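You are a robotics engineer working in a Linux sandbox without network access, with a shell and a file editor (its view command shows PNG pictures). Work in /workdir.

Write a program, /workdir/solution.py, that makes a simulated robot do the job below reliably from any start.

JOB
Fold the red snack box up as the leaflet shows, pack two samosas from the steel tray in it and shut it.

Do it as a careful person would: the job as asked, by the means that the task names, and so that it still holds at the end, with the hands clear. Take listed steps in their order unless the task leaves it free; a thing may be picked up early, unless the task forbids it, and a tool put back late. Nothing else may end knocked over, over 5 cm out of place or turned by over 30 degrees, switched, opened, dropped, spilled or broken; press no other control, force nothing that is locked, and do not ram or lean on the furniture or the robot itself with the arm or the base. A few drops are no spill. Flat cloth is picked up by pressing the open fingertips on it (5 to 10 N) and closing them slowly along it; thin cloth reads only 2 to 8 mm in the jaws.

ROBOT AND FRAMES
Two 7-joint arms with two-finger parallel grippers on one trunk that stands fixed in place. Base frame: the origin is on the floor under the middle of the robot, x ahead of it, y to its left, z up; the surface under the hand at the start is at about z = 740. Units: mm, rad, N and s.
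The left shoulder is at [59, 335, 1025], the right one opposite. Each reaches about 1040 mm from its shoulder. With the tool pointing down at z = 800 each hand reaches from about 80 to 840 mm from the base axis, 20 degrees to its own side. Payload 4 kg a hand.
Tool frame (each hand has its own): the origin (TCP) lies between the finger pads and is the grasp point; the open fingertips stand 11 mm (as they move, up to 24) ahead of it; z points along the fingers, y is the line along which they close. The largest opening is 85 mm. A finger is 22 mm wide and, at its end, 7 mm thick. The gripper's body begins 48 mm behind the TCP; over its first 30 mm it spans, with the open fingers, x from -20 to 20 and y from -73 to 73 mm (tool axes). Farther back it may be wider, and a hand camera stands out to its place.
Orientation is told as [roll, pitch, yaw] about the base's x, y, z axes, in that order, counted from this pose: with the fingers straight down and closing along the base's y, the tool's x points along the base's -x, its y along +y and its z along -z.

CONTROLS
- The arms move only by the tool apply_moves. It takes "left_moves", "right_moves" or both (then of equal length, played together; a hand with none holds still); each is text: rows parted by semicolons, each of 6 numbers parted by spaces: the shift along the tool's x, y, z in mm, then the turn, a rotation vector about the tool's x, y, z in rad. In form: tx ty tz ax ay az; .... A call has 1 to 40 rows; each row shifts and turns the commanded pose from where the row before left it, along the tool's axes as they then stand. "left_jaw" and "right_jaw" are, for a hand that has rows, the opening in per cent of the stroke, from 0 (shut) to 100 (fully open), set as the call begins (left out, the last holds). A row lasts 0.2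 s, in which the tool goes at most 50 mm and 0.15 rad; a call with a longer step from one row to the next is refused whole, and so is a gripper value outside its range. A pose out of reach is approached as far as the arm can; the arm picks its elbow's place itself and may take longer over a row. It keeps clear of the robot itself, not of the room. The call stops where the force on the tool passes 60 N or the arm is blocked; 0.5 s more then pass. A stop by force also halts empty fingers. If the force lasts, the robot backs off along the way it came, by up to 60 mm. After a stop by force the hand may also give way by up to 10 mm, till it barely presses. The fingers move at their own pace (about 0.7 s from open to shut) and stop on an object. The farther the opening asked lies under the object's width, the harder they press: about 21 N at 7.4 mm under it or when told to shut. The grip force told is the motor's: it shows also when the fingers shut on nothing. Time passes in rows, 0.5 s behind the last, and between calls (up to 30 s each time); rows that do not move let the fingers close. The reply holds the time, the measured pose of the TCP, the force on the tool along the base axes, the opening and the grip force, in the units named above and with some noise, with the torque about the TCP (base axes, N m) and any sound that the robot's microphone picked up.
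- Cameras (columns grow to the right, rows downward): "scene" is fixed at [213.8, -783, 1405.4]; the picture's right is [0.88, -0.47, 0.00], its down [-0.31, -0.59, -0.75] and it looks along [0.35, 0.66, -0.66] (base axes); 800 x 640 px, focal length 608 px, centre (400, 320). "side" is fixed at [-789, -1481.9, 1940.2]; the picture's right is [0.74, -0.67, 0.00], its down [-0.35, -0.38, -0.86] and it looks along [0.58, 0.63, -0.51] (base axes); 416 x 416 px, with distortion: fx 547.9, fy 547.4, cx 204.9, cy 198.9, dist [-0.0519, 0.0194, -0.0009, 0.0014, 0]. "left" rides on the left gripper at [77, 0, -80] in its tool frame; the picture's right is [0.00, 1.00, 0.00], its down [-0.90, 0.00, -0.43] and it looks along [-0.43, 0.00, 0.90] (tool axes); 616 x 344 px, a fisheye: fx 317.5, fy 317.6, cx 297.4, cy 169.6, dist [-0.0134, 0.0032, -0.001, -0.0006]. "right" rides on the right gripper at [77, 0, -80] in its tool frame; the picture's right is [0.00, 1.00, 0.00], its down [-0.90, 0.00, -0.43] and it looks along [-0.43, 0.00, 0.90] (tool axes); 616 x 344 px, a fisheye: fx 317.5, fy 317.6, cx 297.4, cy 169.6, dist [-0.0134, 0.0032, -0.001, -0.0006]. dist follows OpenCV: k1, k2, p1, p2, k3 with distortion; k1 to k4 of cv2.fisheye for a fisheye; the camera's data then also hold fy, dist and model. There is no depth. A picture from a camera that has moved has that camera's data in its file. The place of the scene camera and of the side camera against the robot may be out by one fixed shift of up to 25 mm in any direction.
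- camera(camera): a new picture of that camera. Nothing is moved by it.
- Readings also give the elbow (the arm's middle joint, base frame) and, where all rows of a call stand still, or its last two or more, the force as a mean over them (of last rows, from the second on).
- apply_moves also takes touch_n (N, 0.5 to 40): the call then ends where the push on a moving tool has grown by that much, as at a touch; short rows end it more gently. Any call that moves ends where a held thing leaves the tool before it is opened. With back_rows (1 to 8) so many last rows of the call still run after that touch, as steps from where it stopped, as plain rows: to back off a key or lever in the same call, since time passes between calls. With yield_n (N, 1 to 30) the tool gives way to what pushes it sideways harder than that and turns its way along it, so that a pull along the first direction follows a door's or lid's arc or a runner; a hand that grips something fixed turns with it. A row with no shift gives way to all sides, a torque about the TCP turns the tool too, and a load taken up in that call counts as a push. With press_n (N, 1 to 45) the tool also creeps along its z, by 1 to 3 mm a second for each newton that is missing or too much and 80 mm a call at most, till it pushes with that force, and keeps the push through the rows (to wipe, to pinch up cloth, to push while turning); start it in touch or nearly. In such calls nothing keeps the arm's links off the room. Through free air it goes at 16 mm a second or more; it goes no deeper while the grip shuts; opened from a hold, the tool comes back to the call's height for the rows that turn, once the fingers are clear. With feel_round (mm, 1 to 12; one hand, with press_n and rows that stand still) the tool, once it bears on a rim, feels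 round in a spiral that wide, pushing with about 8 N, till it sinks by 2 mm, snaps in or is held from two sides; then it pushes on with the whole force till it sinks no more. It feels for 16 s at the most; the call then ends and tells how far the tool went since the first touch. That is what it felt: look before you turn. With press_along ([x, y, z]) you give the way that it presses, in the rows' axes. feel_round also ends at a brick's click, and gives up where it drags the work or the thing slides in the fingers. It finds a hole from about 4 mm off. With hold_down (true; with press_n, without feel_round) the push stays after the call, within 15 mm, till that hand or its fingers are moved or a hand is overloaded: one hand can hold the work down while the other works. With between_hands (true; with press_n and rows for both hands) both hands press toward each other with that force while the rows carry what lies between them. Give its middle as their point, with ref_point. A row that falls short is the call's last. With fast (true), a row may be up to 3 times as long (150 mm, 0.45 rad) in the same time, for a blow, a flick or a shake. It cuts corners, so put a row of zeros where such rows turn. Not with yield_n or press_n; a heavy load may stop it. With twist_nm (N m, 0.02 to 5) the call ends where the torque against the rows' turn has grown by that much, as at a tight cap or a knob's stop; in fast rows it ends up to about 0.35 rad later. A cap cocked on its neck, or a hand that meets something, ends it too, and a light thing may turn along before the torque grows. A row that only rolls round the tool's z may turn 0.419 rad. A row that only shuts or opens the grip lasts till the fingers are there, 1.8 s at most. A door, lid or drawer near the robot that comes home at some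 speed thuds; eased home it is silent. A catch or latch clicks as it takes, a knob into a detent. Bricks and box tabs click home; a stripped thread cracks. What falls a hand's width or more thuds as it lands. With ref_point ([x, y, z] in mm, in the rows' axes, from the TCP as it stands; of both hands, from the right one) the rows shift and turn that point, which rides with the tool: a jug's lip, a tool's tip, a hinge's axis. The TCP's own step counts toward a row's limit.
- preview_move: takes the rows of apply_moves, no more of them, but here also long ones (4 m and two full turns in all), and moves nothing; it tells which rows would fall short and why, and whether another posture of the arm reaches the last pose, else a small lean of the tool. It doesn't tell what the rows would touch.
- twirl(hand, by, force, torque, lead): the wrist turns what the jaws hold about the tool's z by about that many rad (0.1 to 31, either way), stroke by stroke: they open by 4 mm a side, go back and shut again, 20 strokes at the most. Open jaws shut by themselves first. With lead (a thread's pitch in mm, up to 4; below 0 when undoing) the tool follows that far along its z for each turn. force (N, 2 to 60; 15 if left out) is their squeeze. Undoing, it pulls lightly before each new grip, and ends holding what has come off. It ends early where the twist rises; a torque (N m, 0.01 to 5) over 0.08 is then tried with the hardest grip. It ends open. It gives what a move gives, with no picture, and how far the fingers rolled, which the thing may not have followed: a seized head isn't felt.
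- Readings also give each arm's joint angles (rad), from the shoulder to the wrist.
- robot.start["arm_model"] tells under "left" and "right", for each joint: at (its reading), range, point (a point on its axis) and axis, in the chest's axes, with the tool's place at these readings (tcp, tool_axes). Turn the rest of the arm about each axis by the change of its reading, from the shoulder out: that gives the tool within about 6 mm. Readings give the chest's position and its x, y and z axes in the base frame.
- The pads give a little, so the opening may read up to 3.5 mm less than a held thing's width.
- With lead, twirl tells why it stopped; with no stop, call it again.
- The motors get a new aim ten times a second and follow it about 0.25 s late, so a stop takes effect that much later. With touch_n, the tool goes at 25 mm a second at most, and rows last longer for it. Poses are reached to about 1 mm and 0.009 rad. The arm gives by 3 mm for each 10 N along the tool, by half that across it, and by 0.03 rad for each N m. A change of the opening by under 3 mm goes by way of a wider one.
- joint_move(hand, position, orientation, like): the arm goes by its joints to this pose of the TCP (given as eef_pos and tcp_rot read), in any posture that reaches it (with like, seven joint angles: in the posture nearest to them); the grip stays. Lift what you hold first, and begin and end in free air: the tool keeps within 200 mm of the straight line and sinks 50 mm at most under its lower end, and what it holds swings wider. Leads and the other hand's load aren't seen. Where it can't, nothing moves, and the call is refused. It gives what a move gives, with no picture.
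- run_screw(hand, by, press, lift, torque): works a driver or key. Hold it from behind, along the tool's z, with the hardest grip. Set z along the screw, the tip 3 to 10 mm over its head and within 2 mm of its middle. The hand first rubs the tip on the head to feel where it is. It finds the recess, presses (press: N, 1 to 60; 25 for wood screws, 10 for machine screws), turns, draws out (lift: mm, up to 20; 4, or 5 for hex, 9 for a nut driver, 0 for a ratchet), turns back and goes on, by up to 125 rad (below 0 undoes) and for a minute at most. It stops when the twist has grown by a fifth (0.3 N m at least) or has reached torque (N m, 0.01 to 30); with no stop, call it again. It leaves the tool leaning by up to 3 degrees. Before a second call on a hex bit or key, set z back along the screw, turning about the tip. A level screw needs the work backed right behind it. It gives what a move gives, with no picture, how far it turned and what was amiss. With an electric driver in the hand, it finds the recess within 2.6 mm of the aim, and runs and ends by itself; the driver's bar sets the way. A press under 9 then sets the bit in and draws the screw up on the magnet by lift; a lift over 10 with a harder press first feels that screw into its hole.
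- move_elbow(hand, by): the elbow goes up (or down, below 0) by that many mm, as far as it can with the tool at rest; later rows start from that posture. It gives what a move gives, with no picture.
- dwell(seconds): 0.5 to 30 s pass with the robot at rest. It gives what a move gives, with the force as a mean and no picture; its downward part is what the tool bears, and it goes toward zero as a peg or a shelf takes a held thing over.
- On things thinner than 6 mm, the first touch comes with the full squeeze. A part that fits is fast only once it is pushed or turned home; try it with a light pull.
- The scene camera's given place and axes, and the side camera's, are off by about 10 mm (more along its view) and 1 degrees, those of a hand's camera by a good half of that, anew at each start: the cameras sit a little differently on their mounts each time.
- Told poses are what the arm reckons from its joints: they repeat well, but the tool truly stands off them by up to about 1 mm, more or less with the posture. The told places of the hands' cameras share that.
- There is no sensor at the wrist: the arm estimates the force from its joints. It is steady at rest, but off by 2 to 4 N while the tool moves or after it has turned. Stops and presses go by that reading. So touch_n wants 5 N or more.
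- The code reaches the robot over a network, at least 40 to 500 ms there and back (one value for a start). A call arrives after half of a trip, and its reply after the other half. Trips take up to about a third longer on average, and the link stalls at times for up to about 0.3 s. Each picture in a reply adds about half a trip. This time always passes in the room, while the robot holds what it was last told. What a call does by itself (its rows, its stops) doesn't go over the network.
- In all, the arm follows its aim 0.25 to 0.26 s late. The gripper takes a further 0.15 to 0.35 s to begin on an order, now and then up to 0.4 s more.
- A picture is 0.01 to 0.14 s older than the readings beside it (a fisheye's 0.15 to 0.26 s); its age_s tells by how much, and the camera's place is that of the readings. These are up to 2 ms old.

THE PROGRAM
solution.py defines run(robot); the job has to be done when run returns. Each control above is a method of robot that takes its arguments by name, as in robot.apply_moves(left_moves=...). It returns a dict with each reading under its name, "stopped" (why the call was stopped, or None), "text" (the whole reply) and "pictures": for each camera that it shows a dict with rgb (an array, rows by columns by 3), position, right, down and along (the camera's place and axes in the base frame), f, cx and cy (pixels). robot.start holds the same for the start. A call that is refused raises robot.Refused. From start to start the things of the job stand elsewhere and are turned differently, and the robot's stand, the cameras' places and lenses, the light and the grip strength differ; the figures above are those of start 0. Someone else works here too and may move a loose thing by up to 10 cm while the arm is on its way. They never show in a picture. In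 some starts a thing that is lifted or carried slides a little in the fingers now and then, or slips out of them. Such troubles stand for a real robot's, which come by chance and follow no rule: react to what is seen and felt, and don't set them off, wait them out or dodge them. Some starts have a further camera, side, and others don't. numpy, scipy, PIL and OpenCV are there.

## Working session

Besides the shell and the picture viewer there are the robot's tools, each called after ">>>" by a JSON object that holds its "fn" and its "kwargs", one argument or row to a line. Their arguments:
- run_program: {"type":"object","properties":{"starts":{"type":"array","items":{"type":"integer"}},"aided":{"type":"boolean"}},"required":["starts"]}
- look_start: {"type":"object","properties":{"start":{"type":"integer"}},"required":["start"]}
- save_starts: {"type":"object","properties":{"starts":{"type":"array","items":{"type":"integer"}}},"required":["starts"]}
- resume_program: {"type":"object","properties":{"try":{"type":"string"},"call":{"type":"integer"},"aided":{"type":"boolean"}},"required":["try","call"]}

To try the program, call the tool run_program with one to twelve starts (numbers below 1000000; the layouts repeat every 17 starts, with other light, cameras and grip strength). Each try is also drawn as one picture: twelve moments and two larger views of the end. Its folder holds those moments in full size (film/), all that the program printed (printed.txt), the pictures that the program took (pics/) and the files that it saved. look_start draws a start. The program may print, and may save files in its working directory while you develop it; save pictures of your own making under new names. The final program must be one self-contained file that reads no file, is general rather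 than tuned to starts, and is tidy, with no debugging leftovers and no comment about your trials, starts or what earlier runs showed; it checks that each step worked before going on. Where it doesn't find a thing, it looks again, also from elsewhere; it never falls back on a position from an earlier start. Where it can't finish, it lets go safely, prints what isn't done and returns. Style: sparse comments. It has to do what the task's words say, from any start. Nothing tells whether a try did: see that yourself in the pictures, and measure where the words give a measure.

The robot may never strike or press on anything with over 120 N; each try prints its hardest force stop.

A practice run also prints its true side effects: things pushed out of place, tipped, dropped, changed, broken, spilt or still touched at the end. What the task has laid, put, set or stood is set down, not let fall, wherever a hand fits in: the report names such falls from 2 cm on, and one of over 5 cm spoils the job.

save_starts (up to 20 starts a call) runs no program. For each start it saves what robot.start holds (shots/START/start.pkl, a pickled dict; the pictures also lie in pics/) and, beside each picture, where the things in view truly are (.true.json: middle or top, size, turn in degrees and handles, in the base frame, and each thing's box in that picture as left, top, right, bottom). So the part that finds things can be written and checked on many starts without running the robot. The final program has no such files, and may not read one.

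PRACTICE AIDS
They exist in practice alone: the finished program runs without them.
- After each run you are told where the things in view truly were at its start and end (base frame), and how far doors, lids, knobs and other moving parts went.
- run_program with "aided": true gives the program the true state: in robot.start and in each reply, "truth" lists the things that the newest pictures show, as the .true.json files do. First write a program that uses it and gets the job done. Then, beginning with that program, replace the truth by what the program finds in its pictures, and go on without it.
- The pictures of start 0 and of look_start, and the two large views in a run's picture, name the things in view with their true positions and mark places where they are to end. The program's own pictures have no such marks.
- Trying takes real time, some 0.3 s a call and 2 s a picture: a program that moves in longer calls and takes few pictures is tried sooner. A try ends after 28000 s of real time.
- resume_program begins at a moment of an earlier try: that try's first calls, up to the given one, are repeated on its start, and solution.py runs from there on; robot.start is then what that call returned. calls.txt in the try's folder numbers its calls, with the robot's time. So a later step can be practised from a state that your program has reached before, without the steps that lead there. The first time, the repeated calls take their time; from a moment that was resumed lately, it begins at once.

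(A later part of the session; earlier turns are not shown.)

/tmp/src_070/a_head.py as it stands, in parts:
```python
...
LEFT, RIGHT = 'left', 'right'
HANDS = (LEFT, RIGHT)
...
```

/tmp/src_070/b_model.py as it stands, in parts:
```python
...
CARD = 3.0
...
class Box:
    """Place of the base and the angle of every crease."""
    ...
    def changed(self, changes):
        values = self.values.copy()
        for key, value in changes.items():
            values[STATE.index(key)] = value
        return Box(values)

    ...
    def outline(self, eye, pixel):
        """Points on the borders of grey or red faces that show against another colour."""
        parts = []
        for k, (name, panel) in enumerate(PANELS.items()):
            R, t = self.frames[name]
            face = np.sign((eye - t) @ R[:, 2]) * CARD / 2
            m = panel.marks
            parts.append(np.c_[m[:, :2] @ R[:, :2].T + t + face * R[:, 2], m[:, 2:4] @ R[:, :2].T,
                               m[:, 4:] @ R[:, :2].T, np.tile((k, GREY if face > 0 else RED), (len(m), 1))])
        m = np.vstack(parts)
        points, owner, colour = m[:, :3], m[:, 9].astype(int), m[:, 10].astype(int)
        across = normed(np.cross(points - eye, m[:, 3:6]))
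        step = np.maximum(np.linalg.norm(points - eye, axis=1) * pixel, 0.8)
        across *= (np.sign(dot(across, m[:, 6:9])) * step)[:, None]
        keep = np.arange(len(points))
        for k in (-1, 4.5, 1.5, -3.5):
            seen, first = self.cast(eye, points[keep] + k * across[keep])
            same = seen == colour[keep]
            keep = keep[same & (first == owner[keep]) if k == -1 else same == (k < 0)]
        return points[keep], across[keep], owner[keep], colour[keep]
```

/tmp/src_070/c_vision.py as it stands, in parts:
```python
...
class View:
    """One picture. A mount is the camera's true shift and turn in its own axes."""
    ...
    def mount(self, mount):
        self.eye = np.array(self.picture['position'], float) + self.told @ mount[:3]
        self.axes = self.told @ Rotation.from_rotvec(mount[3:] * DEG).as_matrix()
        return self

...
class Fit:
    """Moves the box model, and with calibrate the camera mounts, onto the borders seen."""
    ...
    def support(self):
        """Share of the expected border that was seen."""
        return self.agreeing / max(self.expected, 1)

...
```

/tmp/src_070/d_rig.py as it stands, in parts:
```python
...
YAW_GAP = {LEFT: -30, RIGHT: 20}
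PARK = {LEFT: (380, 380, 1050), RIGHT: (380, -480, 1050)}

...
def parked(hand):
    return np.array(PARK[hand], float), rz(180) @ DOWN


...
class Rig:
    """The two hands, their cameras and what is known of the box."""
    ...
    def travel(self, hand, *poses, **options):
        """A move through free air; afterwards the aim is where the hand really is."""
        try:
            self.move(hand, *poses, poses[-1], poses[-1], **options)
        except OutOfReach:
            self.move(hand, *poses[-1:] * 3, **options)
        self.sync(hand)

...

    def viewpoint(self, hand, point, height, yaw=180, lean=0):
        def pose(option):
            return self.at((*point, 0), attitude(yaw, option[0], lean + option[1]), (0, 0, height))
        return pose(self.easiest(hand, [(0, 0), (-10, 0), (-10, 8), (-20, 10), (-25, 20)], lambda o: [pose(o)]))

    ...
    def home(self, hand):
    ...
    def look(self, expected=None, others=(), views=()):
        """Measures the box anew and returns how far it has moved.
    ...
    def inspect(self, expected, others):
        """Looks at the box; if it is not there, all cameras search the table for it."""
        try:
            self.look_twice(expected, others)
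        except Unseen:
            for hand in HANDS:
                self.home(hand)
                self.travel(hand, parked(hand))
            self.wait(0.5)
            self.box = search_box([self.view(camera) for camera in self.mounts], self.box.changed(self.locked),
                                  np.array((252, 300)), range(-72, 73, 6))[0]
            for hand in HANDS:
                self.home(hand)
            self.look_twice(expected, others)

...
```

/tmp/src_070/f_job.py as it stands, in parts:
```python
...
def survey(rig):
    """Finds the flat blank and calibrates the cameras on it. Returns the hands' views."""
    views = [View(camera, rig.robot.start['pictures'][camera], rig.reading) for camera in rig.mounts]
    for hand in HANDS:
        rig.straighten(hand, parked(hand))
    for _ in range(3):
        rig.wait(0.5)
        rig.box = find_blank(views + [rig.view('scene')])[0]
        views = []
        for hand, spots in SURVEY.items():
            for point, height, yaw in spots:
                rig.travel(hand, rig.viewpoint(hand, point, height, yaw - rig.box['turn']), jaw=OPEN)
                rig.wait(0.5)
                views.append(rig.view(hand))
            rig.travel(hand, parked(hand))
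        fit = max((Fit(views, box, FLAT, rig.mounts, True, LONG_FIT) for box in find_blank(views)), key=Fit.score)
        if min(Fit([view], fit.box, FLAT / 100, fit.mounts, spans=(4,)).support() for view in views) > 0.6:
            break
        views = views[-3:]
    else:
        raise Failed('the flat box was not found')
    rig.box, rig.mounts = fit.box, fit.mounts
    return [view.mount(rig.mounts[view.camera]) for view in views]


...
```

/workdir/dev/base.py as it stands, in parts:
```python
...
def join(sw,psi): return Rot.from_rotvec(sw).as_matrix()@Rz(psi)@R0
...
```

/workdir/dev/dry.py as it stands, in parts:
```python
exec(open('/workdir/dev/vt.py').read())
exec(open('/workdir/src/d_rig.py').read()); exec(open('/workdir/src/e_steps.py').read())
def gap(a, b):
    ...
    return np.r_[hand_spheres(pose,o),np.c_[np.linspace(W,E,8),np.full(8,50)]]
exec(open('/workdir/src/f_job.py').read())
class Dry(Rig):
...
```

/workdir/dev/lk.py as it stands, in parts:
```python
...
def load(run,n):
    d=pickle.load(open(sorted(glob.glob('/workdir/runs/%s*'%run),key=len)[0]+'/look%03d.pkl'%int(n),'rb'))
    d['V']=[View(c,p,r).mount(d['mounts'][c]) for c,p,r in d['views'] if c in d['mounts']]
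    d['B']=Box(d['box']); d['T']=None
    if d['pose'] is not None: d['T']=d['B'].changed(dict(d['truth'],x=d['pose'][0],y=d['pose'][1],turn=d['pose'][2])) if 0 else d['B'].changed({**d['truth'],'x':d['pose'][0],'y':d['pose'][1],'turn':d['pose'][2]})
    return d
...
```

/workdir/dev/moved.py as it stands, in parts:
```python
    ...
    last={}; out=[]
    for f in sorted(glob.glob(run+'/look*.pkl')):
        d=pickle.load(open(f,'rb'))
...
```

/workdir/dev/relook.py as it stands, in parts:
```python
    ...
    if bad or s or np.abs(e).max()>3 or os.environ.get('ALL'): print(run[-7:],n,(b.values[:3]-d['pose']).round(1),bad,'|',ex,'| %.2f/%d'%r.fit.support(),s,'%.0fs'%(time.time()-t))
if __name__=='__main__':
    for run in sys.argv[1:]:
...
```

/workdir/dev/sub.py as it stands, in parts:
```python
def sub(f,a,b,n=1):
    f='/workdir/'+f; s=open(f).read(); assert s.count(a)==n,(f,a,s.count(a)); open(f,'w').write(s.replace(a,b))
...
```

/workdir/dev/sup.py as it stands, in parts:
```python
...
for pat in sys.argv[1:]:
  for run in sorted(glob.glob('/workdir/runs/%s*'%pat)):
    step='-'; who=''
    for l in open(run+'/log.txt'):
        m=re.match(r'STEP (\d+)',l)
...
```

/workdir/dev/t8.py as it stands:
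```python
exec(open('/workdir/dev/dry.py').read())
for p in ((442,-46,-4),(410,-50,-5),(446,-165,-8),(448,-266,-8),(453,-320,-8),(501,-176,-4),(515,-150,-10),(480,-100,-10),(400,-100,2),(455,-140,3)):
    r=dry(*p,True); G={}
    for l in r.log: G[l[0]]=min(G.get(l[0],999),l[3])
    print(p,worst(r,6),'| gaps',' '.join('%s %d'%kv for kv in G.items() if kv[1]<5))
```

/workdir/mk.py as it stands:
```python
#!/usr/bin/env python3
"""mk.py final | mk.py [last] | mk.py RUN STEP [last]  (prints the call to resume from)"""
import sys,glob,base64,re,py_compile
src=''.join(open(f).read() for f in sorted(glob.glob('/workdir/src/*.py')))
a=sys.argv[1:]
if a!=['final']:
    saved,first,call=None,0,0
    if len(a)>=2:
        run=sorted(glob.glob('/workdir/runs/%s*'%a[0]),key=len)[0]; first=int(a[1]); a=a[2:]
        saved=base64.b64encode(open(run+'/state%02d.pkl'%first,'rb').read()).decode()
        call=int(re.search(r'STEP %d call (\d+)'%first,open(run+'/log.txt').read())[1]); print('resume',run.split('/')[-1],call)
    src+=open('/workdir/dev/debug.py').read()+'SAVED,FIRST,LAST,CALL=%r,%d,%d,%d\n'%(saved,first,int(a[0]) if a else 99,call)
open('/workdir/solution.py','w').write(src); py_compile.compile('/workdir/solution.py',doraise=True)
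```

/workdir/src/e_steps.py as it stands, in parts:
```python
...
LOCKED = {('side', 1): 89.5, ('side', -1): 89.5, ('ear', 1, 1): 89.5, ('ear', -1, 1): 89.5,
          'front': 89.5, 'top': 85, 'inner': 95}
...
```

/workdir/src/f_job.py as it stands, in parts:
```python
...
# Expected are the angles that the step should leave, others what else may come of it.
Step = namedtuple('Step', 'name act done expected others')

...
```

View /workdir/pics/s.png

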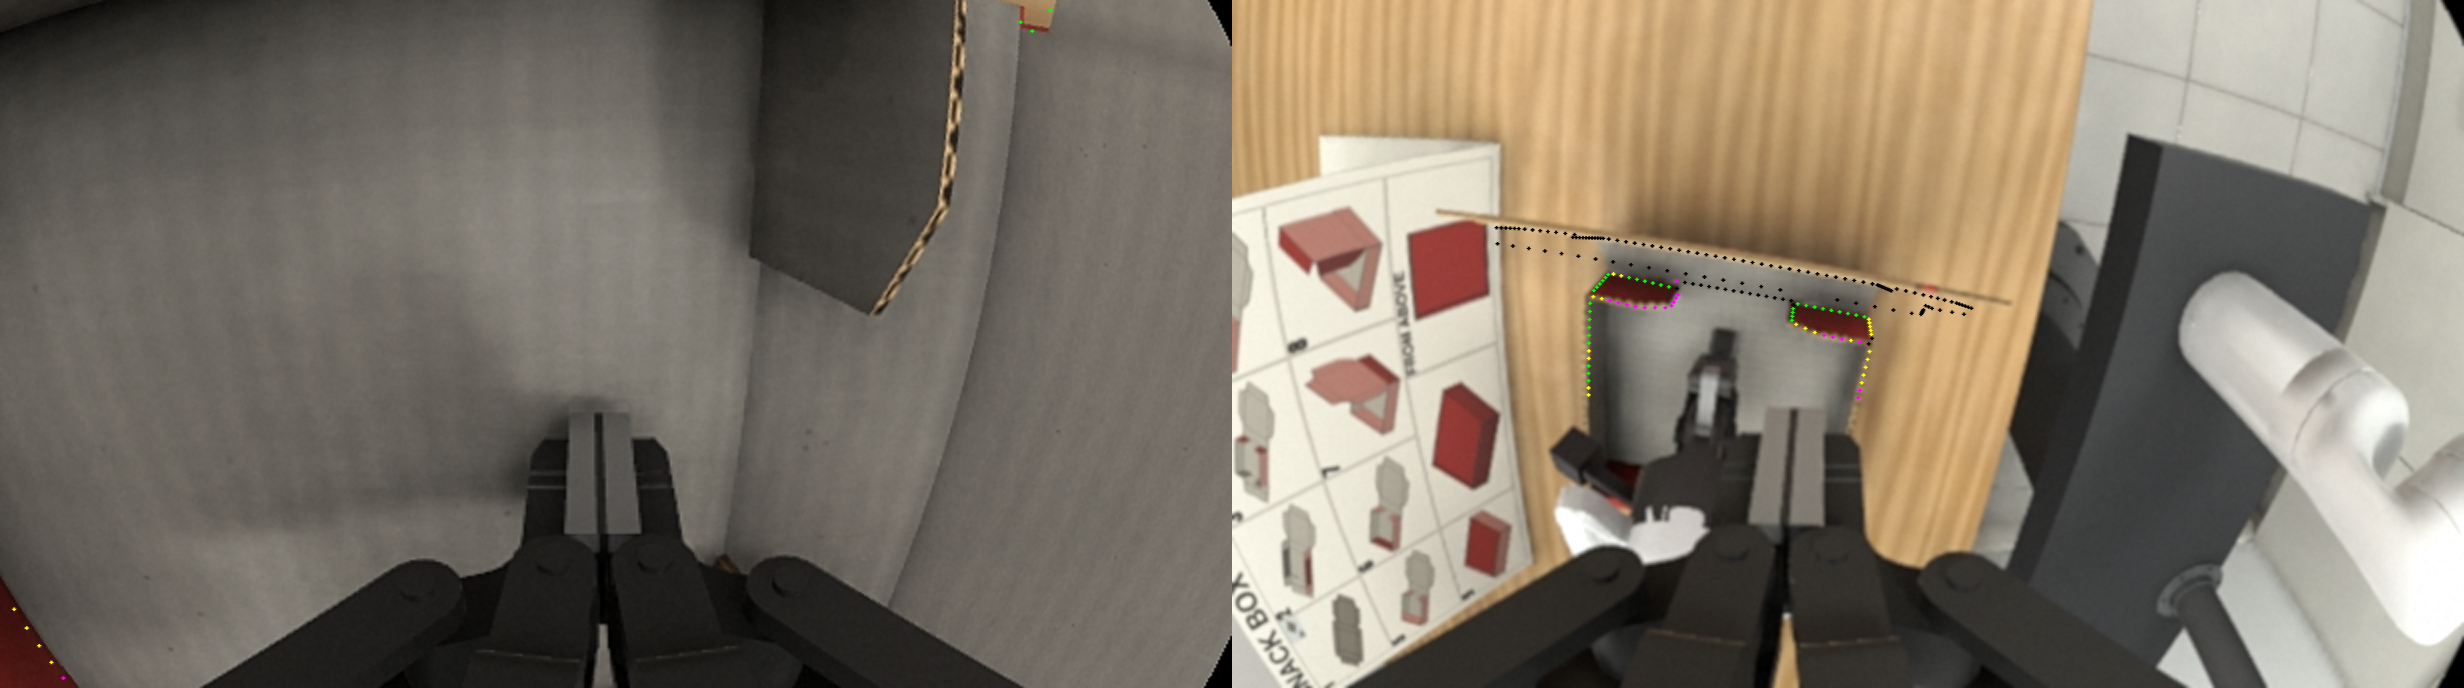

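```bash
cd /workdir; nproc; cat > dev/reg.py <<'E'
# reg.py OUT RUN...: replays every saved look with the current src
import sys,glob,pickle,re,os
os.environ['OMP_NUM_THREADS']=os.environ['OPENBLAS_NUM_THREADS']='1'
exec(''.join(open(f).read() for f in sorted(glob.glob(os.environ.get('SRC','/workdir/src')+'/*.py'))))
cv2.setNumThreads(1)
FITS=[]; _fi=Fit.__init__
def _f(s,*a,**k): _fi(s,*a,**k); FITS.append(s)
Fit.__init__=_f
def one(job):
    f,step=job; d=pickle.load(open(f,'rb'))
    if 'before' not in d or d['pose'] is None: return None
    rig=Rig.__new__(Rig); rig.mounts=d['mounts']; rig.box=Box(d['before']); rig.locked=LOCKED if step>=8 else {}
    V=[View(c,p,r).mount(d['mounts'][c]) for c,p,r in d['views'] if c in HANDS][-4:]
    last={v.camera:v for v in V}; rig.wait=lambda s:0; rig.view=last.get; FITS.clear()
    try: rig.look(d['expected'],d['others'],V[:-2])
    except Unseen: return f,step,0,None
    t=rig.box.changed({**d['truth'],'x':d['pose'][0],'y':d['pose'][1],'turn':d['pose'][2]})
    return f,step,[x.support() for x in FITS if x.box is rig.box][0],rig.box.values-t.values
if __name__=='__main__':
    import multiprocessing as mp
    jobs=[]
    for r in sys.argv[2:]:
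        for run in glob.glob('/workdir/runs/%s*'%r):
            S=[(int(a),int(b)) for a,b in re.findall(r'STEP (\d+) call (\d+)',open(run+'/log.txt').read())]
            for f in sorted(glob.glob(run+'/look*.pkl')):
                n=int(f[-7:-4]); jobs.append((f,max([a for a,b in S if b<n],default=-1)))
    R=[r for r in mp.Pool().map(one,jobs,4) if r]; pickle.dump(R,open(sys.argv[1],'wb'))
E
cat > dev/regs.py <<'E'
import sys,pickle,numpy as np
for s in range(-1,16):
    o='%2d'%s
    for f in sys.argv[1:]:
        R=[r for r in pickle.load(open(f,'rb')) if r[1]==s]; E=np.abs([r[3] for r in R if r[3] is not None])
        o+=' | n%3d sup %.2f pos %.1f/%.1f ang %.1f/%4.1f'%(len(R),min(r[2] for r in R),np.hypot(*E[:,:2].T).mean(),np.hypot(*E[:,:2].T).max(),E[:,[3]+list(range(6,E.shape[1]))].max(1).mean(),E[:,[3]+list(range(6,E.shape[1]))].max())
    print(o)
E
rm -rf /tmp/src_071; cp -r src /tmp/src_071; time python3 dev/reg.py /tmp/reg0.pkl 071
```

```text
2
real	2m46.500s
user	5m2.903s
sys	0m23.802s
```

```bash
cd /workdir; cat > /tmp/e.py <<'E'
exec(open('/workdir/dev/sub.py').read())
sub('src/b_model.py','''        """Points on the borders of grey or red faces that show against another colour."""''','''        """Points on the borders of grey or red faces that show against another colour and not edge-on."""''')
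sub('src/b_model.py','''            face = np.sign((eye - t) @ R[:, 2]) * CARD / 2
            m = panel.marks
''','''            x, y, z = (eye - t) @ R
            face = np.sign(z) * CARD / 2
            m = panel.marks[np.linalg.norm(panel.marks[:, :2] - (x, y), axis=1) < 12 * abs(z)]
''')
sub('src/d_rig.py',"PARK = {LEFT: (380, 380, 1050),","PARK = {LEFT: (460, 230, 1040),")
E
python3 /tmp/e.py; python3 dev/reg.py /tmp/reg1.pkl 071; python3 dev/regs.py /tmp/reg0.pkl /tmp/reg1.pkl
```

```text
-1 | n 18 sup 0.84 pos 1.5/2.2 ang 0.4/ 1.2 | n 18 sup 0.84 pos 1.5/2.2 ang 0.4/ 1.2
 0 | n 22 sup 0.92 pos 1.3/2.7 ang 0.6/ 1.2 | n 22 sup 0.92 pos 1.3/2.7 ang 0.6/ 1.2
 1 | n 22 sup 0.76 pos 1.2/2.3 ang 0.8/ 1.4 | n 22 sup 0.76 pos 1.2/2.3 ang 0.8/ 1.4
 2 | n 22 sup 0.67 pos 1.6/3.0 ang 1.5/ 2.8 | n 22 sup 0.67 pos 1.6/3.0 ang 1.4/ 2.4
 3 | n 22 sup 0.84 pos 1.3/2.8 ang 1.8/ 2.7 | n 22 sup 0.82 pos 1.3/2.8 ang 1.8/ 2.7
 4 | n 22 sup 0.67 pos 1.4/3.2 ang 2.9/ 6.2 | n 22 sup 0.67 pos 1.4/3.2 ang 2.9/ 6.2
 5 | n 22 sup 0.77 pos 1.1/2.0 ang 2.8/ 3.8 | n 22 sup 0.77 pos 1.1/2.0 ang 2.8/ 3.8
 6 | n 22 sup 0.75 pos 1.0/1.7 ang 3.8/ 6.1 | n 22 sup 0.75 pos 1.0/1.7 ang 3.8/ 6.1
 7 | n 22 sup 0.69 pos 1.3/2.4 ang 3.6/ 5.1 | n 22 sup 0.65 pos 1.3/2.2 ang 3.6/ 5.1
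 8 | n 33 sup 0.66 pos 1.3/2.5 ang 4.5/ 9.0 | n 33 sup 0.72 pos 1.2/2.5 ang 4.4/ 8.7
 9 | n 24 sup 0.00 pos 1.2/3.0 ang 2.0/ 3.8 | n 24 sup 0.59 pos 1.3/3.4 ang 2.0/ 3.0
10 | n 22 sup 0.81 pos 1.5/3.3 ang 2.8/ 4.2 | n 22 sup 0.78 pos 1.5/3.3 ang 2.8/ 5.7
11 | n 11 sup 0.80 pos 1.3/2.9 ang 3.5/ 7.5 | n 11 sup 0.79 pos 1.4/2.5 ang 3.4/ 7.5
12 | n 11 sup 0.76 pos 1.5/3.2 ang 3.4/ 8.2 | n 11 sup 0.76 pos 1.5/3.4 ang 3.4/ 8.2
13 | n 22 sup 0.74 pos 0.9/2.6 ang 3.1/ 8.1 | n 22 sup 0.74 pos 0.9/2.8 ang 3.1/ 8.1
14 | n 66 sup 0.82 pos 1.1/3.7 ang 3.1/ 7.4 | n 66 sup 0.82 pos 1.1/3.7 ang 3.0/ 7.0
15 | n 33 sup 0.66 pos 1.1/2.0 ang 5.1/15.8 | n 33 sup 0.62 pos 1.1/2.0 ang 5.0/15.9
```

```bash
cd /workdir; cat > /tmp/e.py <<'E'
exec(open('/workdir/dev/sub.py').read())
sub('src/d_rig.py','''    def viewpoint(self, hand, point''','''    def park(self, hand):
        with suppress(Blocked):
            self.travel(hand, parked(hand))

    def viewpoint(self, hand, point''')
sub('src/d_rig.py','''                self.home(hand)
                self.travel(hand, parked(hand))
''','''                self.home(hand)
                self.park(hand)
''')
sub('src/f_job.py','''            rig.travel(hand, parked(hand))
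''','''            rig.park(hand)
''')
E
python3 /tmp/e.py
grep -h "fold_back.*Lid=" runs/071_start1011/log.txt | cut -c1-110 | tail -4; grep -hE "^  #.*(reach|stopped|leant|press of|thud|left the)" runs/071_start*/log.txt | sed -E 's/^  #[0-9]+ //; s/ [lr]\[.*box\[[^]]*\]//; s/ tilt[0-9]+//; s/ [A-Za-z]+=-?[0-9]+//g; s/[0-9.]+ N//; s/row [0-9]+//' | cut -c1-110 | sort | uniq -c | sort -rn | head -20; for s in 1011 2048 2065; do grep -h "^LOOK.*\*" runs/071_start$s/log.txt | sed -n '9p' | cut -c1-60; done; python3 dev/moved.py 071 | tail
```

```text
  #238 fold_back:934 r[  -2. -105.  188.] F[ 3. -3. -1.] o0 B=43 Lid=58 Tk=1 box[ 0.7  2.  -0.1] 
  #239 fold_back:935 r[  -2. -188.   10.] F[ 2. -2.  1.] o0 B=22 Lid=35 box[ 1.3  2.1 -0.2] 
  #240 fold_back:936 r[ -1. -99.  37.] F[  4. -10.  -1.] o0 B=90 Ebf=91 Ebn=91 Lid=30 box[ 1.3  1.9 -0.1] 
  #242 fold_back:939 r[  -1. -267.   45.] F[ 2.  0. -0.] o0 B=44 Ebf=90 Ebn=90 Lid=29 box[ 1.3  1.9 -0.1] 
     15 pinch:851 stopped in  (left hand): the held thing left the tool; the commanded pose is now the measured one 
      1 survey:1094 the left upper arm leant on something, up to  stopped in  (left hand): the arm was blocked; the co
      1 retreat:1360 the left upper arm leant on something, up to  
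      1 retreat:1359 the left upper arm leant on something, up to  
      1 pinch_wing:992 stopped in  (right hand): the held thing left the tool; the commanded pose is now the measured 
      1 hold:662 stopped in  (left hand): the arm was blocked (hand on something outside); the commanded pose is now t
LOOK #232 * err[-0.5 -1.6  0.3] Sf=89 Sn=89 Eff=90 Efn=90 Eb
LOOK #232 * err[-0.  -0.6  0.7] Sf=89 Sn=89 Eff=90 Efn=90 Eb
LOOK #229 * err[-0.5 -1.5  0.6] Sf=89 Sn=89 Eff=90 Efn=90 Eb
```

```bash
cd /workdir; ./mk.py; python3 dev/t8.py | cut -c1-70; python3 -c "
import random; random.seed(4)
print([17*random.randrange(3000,58000)+l for l in (5,5,8,0,1,2,3,4,6,7,13,16)])"
```

```text
(442, -46, -4)  | gaps 
(410, -50, -5) bend_near_wing.R -7 | gaps 
(446, -165, -8)  | gaps 
(448, -266, -8) raise_near_side.R -1 | gaps 
(453, -320, -8) raise_near_side.R -1 | gaps 
(501, -176, -4)  | gaps 
(515, -150, -10)  | gaps 
(480, -100, -10)  | gaps 
(400, -100, 2)  | gaps 
(455, -140, 3)  | gaps 
[313978, 388897, 165945, 854505, 492253, 584513, 223655, 151372, 125109, 73073, 498419, 663101]
```

>>> {"fn": "run_program", "kwargs": {
  "starts": [313978,388897,165945,854505,492253,584513,223655,151372,125109,73073,498419,663101],
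  "aided": true
}}

```text
start 313978: the program ran to its end; ended at 868 s after 442 calls; force stops 0; side effects: none; picture: runs/073_start313978/film.png
truly, at the start (base frame, mm): red snack box middle [408.0, -256.0, 741.0], turned 165.0 degrees; samosa middle [335.0, 89.0, 753.0], turned -44.0 degrees; red snack box inside top [408.0, -258.0, 743.0], turned 165.0 degrees; samosa middle [385.0, 155.0, 753.0], turned 156.0 degrees; red snack box left back ear middle [496.0, -399.0, 741.0], turned to 0.0 degrees (shut 90.0, open 0.0); red snack box left side middle [525.0, -287.0, 741.0], turned to 0.0 degrees (shut 90.0, open 0.0); red snack box left lid wing middle [457.0, -507.0, 741.0], turned to 0.0 degrees (shut 90.0, open 0.0); red snack box back wall middle [379.0, -369.0, 741.0], turned to -0.0 degrees (shut 90.0, open 0.0); red snack box lid middle [350.0, -476.0, 741.0], turned to 0.0 degrees (shut 90.0, open 0.0); red snack box left front ear middle [555.0, -173.0, 741.0], turned to -0.0 degrees (shut 90.0, open 0.0); red baby t-shirt middle [673.0, 217.0, 760.0], its own corners (two of the hem, then the upper outer ends) [[629.0, 238.0, 741.0], [661.0, 235.0, 742.0], [611.0, 248.0, 743.0], [704.0, 163.0, 741.0]], the middle of its top edge [680.0, 286.0, 742.0], 28% lying open; leaflet middle [764.0, -163.0, 873.0], turned -89.0 degrees; red snack box inner wall middle [451.0, -90.0, 741.0], turned to 0.0 degrees (shut 90.0, open 0.0); steel tray middle [358.0, 122.0, 745.0], turned 144.0 degrees; red snack box wall top middle [444.0, -117.0, 741.0], turned to -0.0 degrees (shut 90.0, open 0.0); red snack box front wall middle [437.0, -144.0, 741.0], turned to -0.0 degrees (shut 90.0, open 0.0)
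truly, at the end (base frame, mm): red snack box middle [454.0, -211.0, 741.0], turned 174.0 degrees; red snack box inside top [453.0, -213.0, 743.0], turned 174.0 degrees; red snack box wall top middle [462.0, -123.0, 791.0], turned to 90.2 degrees (shut 90.0, open 0.0); red snack box right front ear middle [395.0, -116.0, 766.0], turned to 89.6 degrees (shut 90.0, open 0.0); red snack box front wall middle [463.0, -120.0, 766.0], turned to 89.4 degrees (shut 90.0, open 0.0); red snack box lid flap middle [461.0, -131.0, 767.0], turned to 86.2 degrees (shut 90.0, open 0.0); red snack box inner wall middle [462.0, -127.0, 766.0], turned to 89.0 degrees (shut 90.0, open 0.0); red snack box right back ear middle [376.0, -292.0, 766.0], turned to 89.4 degrees (shut 90.0, open 0.0); red snack box lid middle [453.0, -218.0, 789.0], turned to 93.4 degrees (shut 90.0, open 0.0); red snack box back wall middle [444.0, -303.0, 766.0], turned to 87.5 degrees (shut 90.0, open 0.0); red snack box left front ear middle [529.0, -130.0, 766.0], turned to 89.6 degrees (shut 90.0, open 0.0); red snack box right lid wing middle [363.0, -206.0, 770.0], turned to 94.2 degrees (shut 90.0, open 0.0); red snack box right side middle [357.0, -202.0, 766.0], turned to 89.4 degrees (shut 90.0, open 0.0); red snack box left back ear middle [514.0, -306.0, 766.0], turned to 89.4 degrees (shut 90.0, open 0.0); red snack box left lid wing middle [544.0, -224.0, 770.0], turned to 92.9 degrees (shut 90.0, open 0.0); red snack box left side middle [550.0, -221.0, 766.0], turned to 89.4 degrees (shut 90.0, open 0.0)
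truly, parts that move: red snack box left back ear turns from 90 (shut) to 0 (open) degrees: 0 at the start, -9.9 to 152.7 on the way, 89.4 at the end; red snack box left side turns from 90 (shut) to 0 (open) degrees: 0 at the start, 0 to 139.3 on the way, 89.4 at the end; red snack box left lid wing turns from 90 (shut) to 0 (open) degrees: 0 at the start, 0 to 158.7 on the way, 92.9 at the end; red snack box back wall turns from 90 (shut) to 0 (open) degrees: -0 at the start, -2.1 to 90.7 on the way, 87.5 at the end; red snack box lid turns from 90 (shut) to 0 (open) degrees: 0 at the start, -1 to 93.4 on the way, 93.4 at the end; red snack box left front ear turns from 90 (shut) to 0 (open) degrees: -0 at the start, -9.9 to 133.9 on the way, 89.6 at the end; red snack box inner wall turns from 90 (shut) to 0 (open) degrees: 0 at the start, 0 to 121.8 on the way, 89 at the end; red snack box wall top turns from 90 (shut) to 0 (open) degrees: -0 at the start, -0 to 94.7 on the way, 90.2 at the end
The box is folded, holds two samosas and is shut.

start 388897: the program ran to its end; ended at 862 s after 439 calls; force stops 0; side effects: none; picture: runs/073_start388897/film.png
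truly, at the start (base frame, mm): red snack box middle [408.0, -256.0, 741.0], turned 165.0 degrees; samosa middle [335.0, 89.0, 753.0], turned -44.0 degrees; red snack box inside top [407.0, -258.0, 743.0], turned 165.0 degrees; samosa middle [385.0, 155.0, 753.0], turned 156.0 degrees; steel tray middle [358.0, 122.0, 745.0], turned 144.0 degrees; red snack box inner wall middle [451.0, -90.0, 741.0], turned to 0.0 degrees (shut 90.0, open 0.0); red snack box left back ear middle [496.0, -399.0, 741.0], turned to 0.0 degrees (shut 90.0, open 0.0); red snack box right front ear middle [321.0, -112.0, 741.0], turned to -0.0 degrees (shut 90.0, open 0.0); red snack box left lid wing middle [457.0, -508.0, 741.0], turned to 0.0 degrees (shut 90.0, open 0.0); red snack box wall top middle [444.0, -117.0, 741.0], turned to -0.0 degrees (shut 90.0, open 0.0); red snack box back wall middle [378.0, -369.0, 741.0], turned to -0.0 degrees (shut 90.0, open 0.0); red snack box lid middle [350.0, -476.0, 741.0], turned to 0.0 degrees (shut 90.0, open 0.0); red snack box front wall middle [437.0, -144.0, 741.0], turned to -0.0 degrees (shut 90.0, open 0.0); red snack box left side middle [525.0, -287.0, 741.0], turned to 0.0 degrees (shut 90.0, open 0.0); red snack box lid flap middle [323.0, -579.0, 741.0], turned to 0.0 degrees (shut 90.0, open 0.0); red snack box right lid wing middle [242.0, -451.0, 741.0], turned to 0.0 degrees (shut 90.0, open 0.0)
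truly, at the end (base frame, mm): red snack box middle [454.0, -216.0, 741.0], turned 177.0 degrees; samosa middle [487.0, -236.0, 752.0], turned 117.0 degrees; red snack box inside top [454.0, -218.0, 743.0], turned 177.0 degrees; samosa middle [424.0, -210.0, 752.0], turned -62.0 degrees; red snack box wall top middle [460.0, -128.0, 791.0], turned to 89.9 degrees (shut 90.0, open 0.0); red snack box right front ear middle [392.0, -124.0, 766.0], turned to 89.6 degrees (shut 90.0, open 0.0); red snack box front wall middle [460.0, -124.0, 766.0], turned to 89.4 degrees (shut 90.0, open 0.0); red snack box inner wall middle [459.0, -132.0, 766.0], turned to 89.3 degrees (shut 90.0, open 0.0); red snack box lid flap middle [459.0, -136.0, 767.0], turned to 86.3 degrees (shut 90.0, open 0.0); red snack box back wall middle [449.0, -309.0, 766.0], turned to 87.5 degrees (shut 90.0, open 0.0); red snack box lid middle [454.0, -223.0, 789.0], turned to 93.4 degrees (shut 90.0, open 0.0); red snack box right back ear middle [380.0, -300.0, 766.0], turned to 89.4 degrees (shut 90.0, open 0.0); red snack box left front ear middle [527.0, -132.0, 766.0], turned to 89.6 degrees (shut 90.0, open 0.0); red snack box right lid wing middle [365.0, -215.0, 770.0], turned to 98.9 degrees (shut 90.0, open 0.0); red snack box right side middle [358.0, -210.0, 766.0], turned to 89.4 degrees (shut 90.0, open 0.0); red snack box left back ear middle [518.0, -309.0, 766.0], turned to 89.4 degrees (shut 90.0, open 0.0)
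truly, parts that move: red snack box inner wall turns from 90 (shut) to 0 (open) degrees: 0 at the start, 0 to 122.5 on the way, 89.3 at the end; red snack box left back ear turns from 90 (shut) to 0 (open) degrees: 0 at the start, -8.1 to 150.8 on the way, 89.4 at the end; red snack box right front ear turns from 90 (shut) to 0 (open) degrees: -0 at the start, -16.3 to 135.6 on the way, 89.6 at the end; red snack box left lid wing turns from 90 (shut) to 0 (open) degrees: 0 at the start, 0 to 164 on the way, 96.1 at the end; red snack box wall top turns from 90 (shut) to 0 (open) degrees: -0 at the start, -0 to 94.9 on the way, 89.9 at the end; red snack box back wall turns from 90 (shut) to 0 (open) degrees: -0 at the start, -2.2 to 90.5 on the way, 87.5 at the end; red snack box lid turns from 90 (shut) to 0 (open) degrees: 0 at the start, -1.1 to 93.4 on the way, 93.4 at the end; red snack box front wall turns from 90 (shut) to 0 (open) degrees: -0 at the start, -0.1 to 91.7 on the way, 89.4 at the end
The box is folded, holds two samosas and is shut.

start 165945: the program ran to its end; ended at 899 s after 441 calls; force stops 0; side effects: none; picture: runs/073_start165945/film.png
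truly, at the start (base frame, mm): red snack box middle [480.0, -325.0, 741.0], turned 168.0 degrees; samosa middle [480.0, 34.0, 753.0], turned -41.0 degrees; red snack box inside top [480.0, -327.0, 743.0], turned 168.0 degrees; samosa middle [526.0, 104.0, 753.0], turned 159.0 degrees; red snack box back wall middle [456.0, -439.0, 741.0], turned to -0.0 degrees (shut 90.0, open 0.0); red snack box left side middle [599.0, -351.0, 741.0], turned to 0.0 degrees (shut 90.0, open 0.0); red snack box left back ear middle [574.0, -464.0, 741.0], turned to 0.0 degrees (shut 90.0, open 0.0); red snack box right side middle [362.0, -299.0, 741.0], turned to 0.0 degrees (shut 90.0, open 0.0); red snack box right back ear middle [338.0, -412.0, 741.0], turned to 0.0 degrees (shut 90.0, open 0.0); red snack box front wall middle [505.0, -211.0, 741.0], turned to -0.0 degrees (shut 90.0, open 0.0); red snack box lid middle [432.0, -547.0, 741.0], turned to 0.0 degrees (shut 90.0, open 0.0); red snack box wall top middle [511.0, -184.0, 741.0], turned to -0.0 degrees (shut 90.0, open 0.0); steel tray middle [501.0, 69.0, 745.0], turned 147.0 degrees; red snack box left front ear middle [624.0, -236.0, 741.0], turned to -0.0 degrees (shut 90.0, open 0.0); red snack box left lid wing middle [540.0, -574.0, 741.0], turned to 0.0 degrees (shut 90.0, open 0.0); red snack box right front ear middle [387.0, -184.0, 741.0], turned to -0.0 degrees (shut 90.0, open 0.0)
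truly, at the end (base frame, mm): red snack box middle [478.0, -231.0, 741.0], turned 174.0 degrees; samosa middle [506.0, -250.0, 752.0], turned 115.0 degrees; red snack box inside top [478.0, -233.0, 743.0], turned 174.0 degrees; samosa middle [446.0, -223.0, 752.0], turned -67.0 degrees; red snack box wall top middle [487.0, -143.0, 791.0], turned to 88.9 degrees (shut 90.0, open 0.0); red snack box right front ear middle [420.0, -136.0, 766.0], turned to 89.6 degrees (shut 90.0, open 0.0); red snack box front wall middle [487.0, -140.0, 766.0], turned to 89.4 degrees (shut 90.0, open 0.0); red snack box lid flap middle [486.0, -152.0, 768.0], turned to 86.4 degrees (shut 90.0, open 0.0); red snack box inner wall middle [487.0, -147.0, 767.0], turned to 90.3 degrees (shut 90.0, open 0.0); red snack box lid middle [477.0, -238.0, 789.0], turned to 93.3 degrees (shut 90.0, open 0.0); red snack box back wall middle [468.0, -324.0, 766.0], turned to 87.5 degrees (shut 90.0, open 0.0); red snack box right back ear middle [399.0, -312.0, 766.0], turned to 89.4 degrees (shut 90.0, open 0.0); red snack box left front ear middle [554.0, -151.0, 766.0], turned to 89.6 degrees (shut 90.0, open 0.0); red snack box right lid wing middle [389.0, -226.0, 770.0], turned to 98.5 degrees (shut 90.0, open 0.0); red snack box right side middle [381.0, -221.0, 766.0], turned to 89.4 degrees (shut 90.0, open 0.0); red snack box left back ear middle [537.0, -327.0, 766.0], turned to 89.4 degrees (shut 90.0, open 0.0)
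truly, parts that move: red snack box back wall turns from 90 (shut) to 0 (open) degrees: -0 at the start, -2.3 to 90.5 on the way, 87.5 at the end; red snack box left side turns from 90 (shut) to 0 (open) degrees: 0 at the start, -0.1 to 138.3 on the way, 89.4 at the end; red snack box left back ear turns from 90 (shut) to 0 (open) degrees: 0 at the start, -7.8 to 152.6 on the way, 89.4 at the end; red snack box right side turns from 90 (shut) to 0 (open) degrees: 0 at the start, 0 to 140.5 on the way, 89.4 at the end; red snack box right back ear turns from 90 (shut) to 0 (open) degrees: 0 at the start, -12.3 to 154.4 on the way, 89.4 at the end; red snack box front wall turns from 90 (shut) to 0 (open) degrees: -0 at the start, -0.1 to 92 on the way, 89.4 at the end; red snack box lid turns from 90 (shut) to 0 (open) degrees: 0 at the start, -1.2 to 93.3 on the way, 93.3 at the end; red snack box wall top turns from 90 (shut) to 0 (open) degrees: -0 at the start, -0 to 94.5 on the way, 88.9 at the end
The box is folded, holds two samosas and is shut.

start 854505: the program ran to its end; ended at 894 s after 440 calls; force stops 0; side effects: none; picture: runs/073_start854505/film.png
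truly, at the start (base frame, mm): red snack box middle [446.0, -165.0, 741.0], turned 172.0 degrees; samosa middle [562.0, 237.0, 753.0], turned 166.0 degrees; red snack box inside top [446.0, -167.0, 743.0], turned 172.0 degrees; samosa middle [552.0, 155.0, 753.0], turned 6.0 degrees; red snack box left side middle [566.0, -183.0, 741.0], turned to 0.0 degrees (shut 90.0, open 0.0); red snack box left back ear middle [550.0, -297.0, 741.0], turned to 0.0 degrees (shut 90.0, open 0.0); red snack box back wall middle [430.0, -280.0, 741.0], turned to -0.0 degrees (shut 90.0, open 0.0); red snack box left front ear middle [583.0, -66.0, 741.0], turned to -0.0 degrees (shut 90.0, open 0.0); red snack box front wall middle [463.0, -50.0, 741.0], turned to -0.0 degrees (shut 90.0, open 0.0); red snack box wall top middle [467.0, -23.0, 741.0], turned to -0.0 degrees (shut 90.0, open 0.0); red snack box right side middle [327.0, -148.0, 741.0], turned to 0.0 degrees (shut 90.0, open 0.0); leaflet middle [783.0, -174.0, 873.0], turned -95.0 degrees; red snack box inner wall middle [471.0, 5.0, 741.0], turned to -0.0 degrees (shut 90.0, open 0.0); red snack box right back ear middle [310.0, -262.0, 741.0], turned to 0.0 degrees (shut 90.0, open 0.0); steel tray middle [559.0, 197.0, 745.0], turned -6.0 degrees; red snack box left lid wing middle [523.0, -409.0, 741.0], turned to 0.0 degrees (shut 90.0, open 0.0)
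truly, at the end (base frame, mm): red snack box middle [465.0, -175.0, 741.0], turned 178.0 degrees; samosa middle [497.0, -169.0, 752.0], turned 58.0 degrees; red snack box inside top [465.0, -177.0, 743.0], turned 178.0 degrees; samosa middle [428.0, -179.0, 752.0], turned 178.0 degrees; red snack box wall top middle [468.0, -87.0, 791.0], turned to 90.5 degrees (shut 90.0, open 0.0); red snack box right front ear middle [402.0, -85.0, 765.0], turned to 89.6 degrees (shut 90.0, open 0.0); red snack box front wall middle [468.0, -84.0, 766.0], turned to 89.4 degrees (shut 90.0, open 0.0); red snack box lid flap middle [468.0, -95.0, 768.0], turned to 86.5 degrees (shut 90.0, open 0.0); red snack box inner wall middle [468.0, -91.0, 766.0], turned to 88.7 degrees (shut 90.0, open 0.0); red snack box lid middle [465.0, -182.0, 790.0], turned to 93.1 degrees (shut 90.0, open 0.0); red snack box back wall middle [462.0, -268.0, 766.0], turned to 87.5 degrees (shut 90.0, open 0.0); red snack box right back ear middle [393.0, -261.0, 765.0], turned to 89.5 degrees (shut 90.0, open 0.0); red snack box left front ear middle [536.0, -89.0, 766.0], turned to 89.6 degrees (shut 90.0, open 0.0); red snack box right lid wing middle [375.0, -176.0, 771.0], turned to 97.5 degrees (shut 90.0, open 0.0); red snack box right side middle [369.0, -172.0, 766.0], turned to 91.5 degrees (shut 90.0, open 0.0); red snack box left back ear middle [531.0, -266.0, 766.0], turned to 89.4 degrees (shut 90.0, open 0.0)
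truly, parts that move: red snack box left side turns from 90 (shut) to 0 (open) degrees: 0 at the start, 0 to 139.1 on the way, 89.3 at the end; red snack box left back ear turns from 90 (shut) to 0 (open) degrees: 0 at the start, -9.3 to 151.3 on the way, 89.4 at the end; red snack box back wall turns from 90 (shut) to 0 (open) degrees: -0 at the start, -2.2 to 90.6 on the way, 87.5 at the end; red snack box left front ear turns from 90 (shut) to 0 (open) degrees: -0 at the start, -9.4 to 136.5 on the way, 89.6 at the end; red snack box front wall turns from 90 (shut) to 0 (open) degrees: -0 at the start, -0.1 to 91.9 on the way, 89.4 at the end; red snack box wall top turns from 90 (shut) to 0 (open) degrees: -0 at the start, -0 to 94.9 on the way, 90.5 at the end; red snack box right side turns from 90 (shut) to 0 (open) degrees: 0 at the start, 0 to 141.5 on the way, 91.5 at the end; red snack box inner wall turns from 90 (shut) to 0 (open) degrees: -0 at the start, -0 to 121.9 on the way, 88.7 at the end
The box is folded, holds two samosas and is shut.

start 492253: the program ran to its end; ended at 937 s after 441 calls; force stops 0; side effects: none; picture: runs/073_start492253/film.png
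truly, at the start (base frame, mm): red snack box middle [423.0, -137.0, 741.0], turned -145.0 degrees; samosa middle [388.0, 223.0, 753.0], turned -77.0 degrees; red snack box inside top [424.0, -139.0, 743.0], turned -145.0 degrees; samosa middle [470.0, 224.0, 753.0], turned 83.0 degrees; red snack box back wall middle [489.0, -233.0, 741.0], turned to -0.0 degrees (shut 90.0, open 0.0); red snack box lid middle [553.0, -324.0, 741.0], turned to 0.0 degrees (shut 90.0, open 0.0); red snack box right back ear middle [390.0, -301.0, 741.0], turned to 0.0 degrees (shut 90.0, open 0.0); red snack box left back ear middle [589.0, -164.0, 741.0], turned to 0.0 degrees (shut 90.0, open 0.0); red snack box right lid wing middle [463.0, -390.0, 741.0], turned to 0.0 degrees (shut 90.0, open 0.0); red snack box left lid wing middle [646.0, -264.0, 741.0], turned to 0.0 degrees (shut 90.0, open 0.0); red snack box right side middle [324.0, -206.0, 741.0], turned to 0.0 degrees (shut 90.0, open 0.0); red snack box left side middle [523.0, -68.0, 741.0], turned to 0.0 degrees (shut 90.0, open 0.0); steel tray middle [430.0, 222.0, 745.0], turned -89.0 degrees; red snack box lid flap middle [613.0, -412.0, 741.0], turned to 0.0 degrees (shut 90.0, open 0.0); red snack box front wall middle [357.0, -42.0, 741.0], turned to -0.0 degrees (shut 90.0, open 0.0); leaflet middle [731.0, -51.0, 873.0], turned -75.0 degrees
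truly, at the end (base frame, mm): red snack box middle [438.0, -138.0, 741.0], turned -178.0 degrees; samosa middle [470.0, -130.0, 752.0], turned 61.0 degrees; red snack box inside top [438.0, -140.0, 743.0], turned -178.0 degrees; samosa middle [407.0, -132.0, 752.0], turned -59.0 degrees; red snack box wall top middle [435.0, -49.0, 791.0], turned to 89.4 degrees (shut 90.0, open 0.0); red snack box right front ear middle [367.0, -52.0, 766.0], turned to 89.6 degrees (shut 90.0, open 0.0); red snack box front wall middle [434.0, -46.0, 766.0], turned to 89.4 degrees (shut 90.0, open 0.0); red snack box lid flap middle [435.0, -58.0, 768.0], turned to 86.2 degrees (shut 90.0, open 0.0); red snack box inner wall middle [435.0, -53.0, 766.0], turned to 90.0 degrees (shut 90.0, open 0.0); red snack box right back ear middle [372.0, -229.0, 766.0], turned to 89.4 degrees (shut 90.0, open 0.0); red snack box back wall middle [442.0, -230.0, 766.0], turned to 87.5 degrees (shut 90.0, open 0.0); red snack box lid middle [438.0, -145.0, 789.0], turned to 93.2 degrees (shut 90.0, open 0.0); red snack box left front ear middle [502.0, -47.0, 766.0], turned to 89.6 degrees (shut 90.0, open 0.0); red snack box right lid wing middle [347.0, -146.0, 770.0], turned to 92.7 degrees (shut 90.0, open 0.0); red snack box right side middle [341.0, -142.0, 766.0], turned to 89.4 degrees (shut 90.0, open 0.0); red snack box left back ear middle [511.0, -224.0, 766.0], turned to 89.4 degrees (shut 90.0, open 0.0)
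truly, parts that move: red snack box back wall turns from 90 (shut) to 0 (open) degrees: -0 at the start, -2.2 to 90.6 on the way, 87.5 at the end; red snack box lid turns from 90 (shut) to 0 (open) degrees: 0 at the start, -1.1 to 93.2 on the way, 93.2 at the end; red snack box right back ear turns from 90 (shut) to 0 (open) degrees: 0 at the start, -12 to 161.4 on the way, 89.4 at the end; red snack box left back ear turns from 90 (shut) to 0 (open) degrees: 0 at the start, -8.8 to 153.1 on the way, 89.4 at the end; red snack box right lid wing turns from 90 (shut) to 0 (open) degrees: 0 at the start, 0 to 159.3 on the way, 92.7 at the end; red snack box left lid wing turns from 90 (shut) to 0 (open) degrees: 0 at the start, 0 to 157.8 on the way, 92.2 at the end; red snack box right side turns from 90 (shut) to 0 (open) degrees: 0 at the start, 0 to 140.3 on the way, 89.4 at the end; red snack box left side turns from 90 (shut) to 0 (open) degrees: 0 at the start, 0 to 138.8 on the way, 89.4 at the end
The box is folded, holds two samosas and is shut.

start 584513: the program ran to its end; ended at 919 s after 446 calls; force stops 0; side effects: none; picture: runs/073_start584513/film.png
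truly, at the start (base frame, mm): red snack box middle [411.0, -70.0, 741.0], turned -162.0 degrees; samosa middle [412.0, 261.0, 753.0], turned -96.0 degrees; red snack box inside top [412.0, -72.0, 743.0], turned -162.0 degrees; samosa middle [494.0, 263.0, 753.0], turned 104.0 degrees; red snack box left back ear middle [562.0, -142.0, 741.0], turned to 0.0 degrees (shut 90.0, open 0.0); red snack box back wall middle [448.0, -180.0, 741.0], turned to -0.0 degrees (shut 90.0, open 0.0); red snack box left lid wing middle [589.0, -254.0, 741.0], turned to 0.0 degrees (shut 90.0, open 0.0); red snack box lid middle [483.0, -286.0, 741.0], turned to 0.0 degrees (shut 90.0, open 0.0); red snack box left side middle [526.0, -32.0, 741.0], turned to 0.0 degrees (shut 90.0, open 0.0); leaflet middle [721.0, -30.0, 873.0], turned -76.0 degrees; red snack box right back ear middle [333.0, -218.0, 741.0], turned to 0.0 degrees (shut 90.0, open 0.0); red snack box right lid wing middle [378.0, -324.0, 741.0], turned to 0.0 degrees (shut 90.0, open 0.0); red snack box lid flap middle [516.0, -387.0, 741.0], turned to 0.0 degrees (shut 90.0, open 0.0); steel tray middle [452.0, 263.0, 745.0], turned 92.0 degrees; red snack box right side middle [296.0, -108.0, 741.0], turned to 0.0 degrees (shut 90.0, open 0.0); red snack box left front ear middle [489.0, 79.0, 741.0], turned to -0.0 degrees (shut 90.0, open 0.0)
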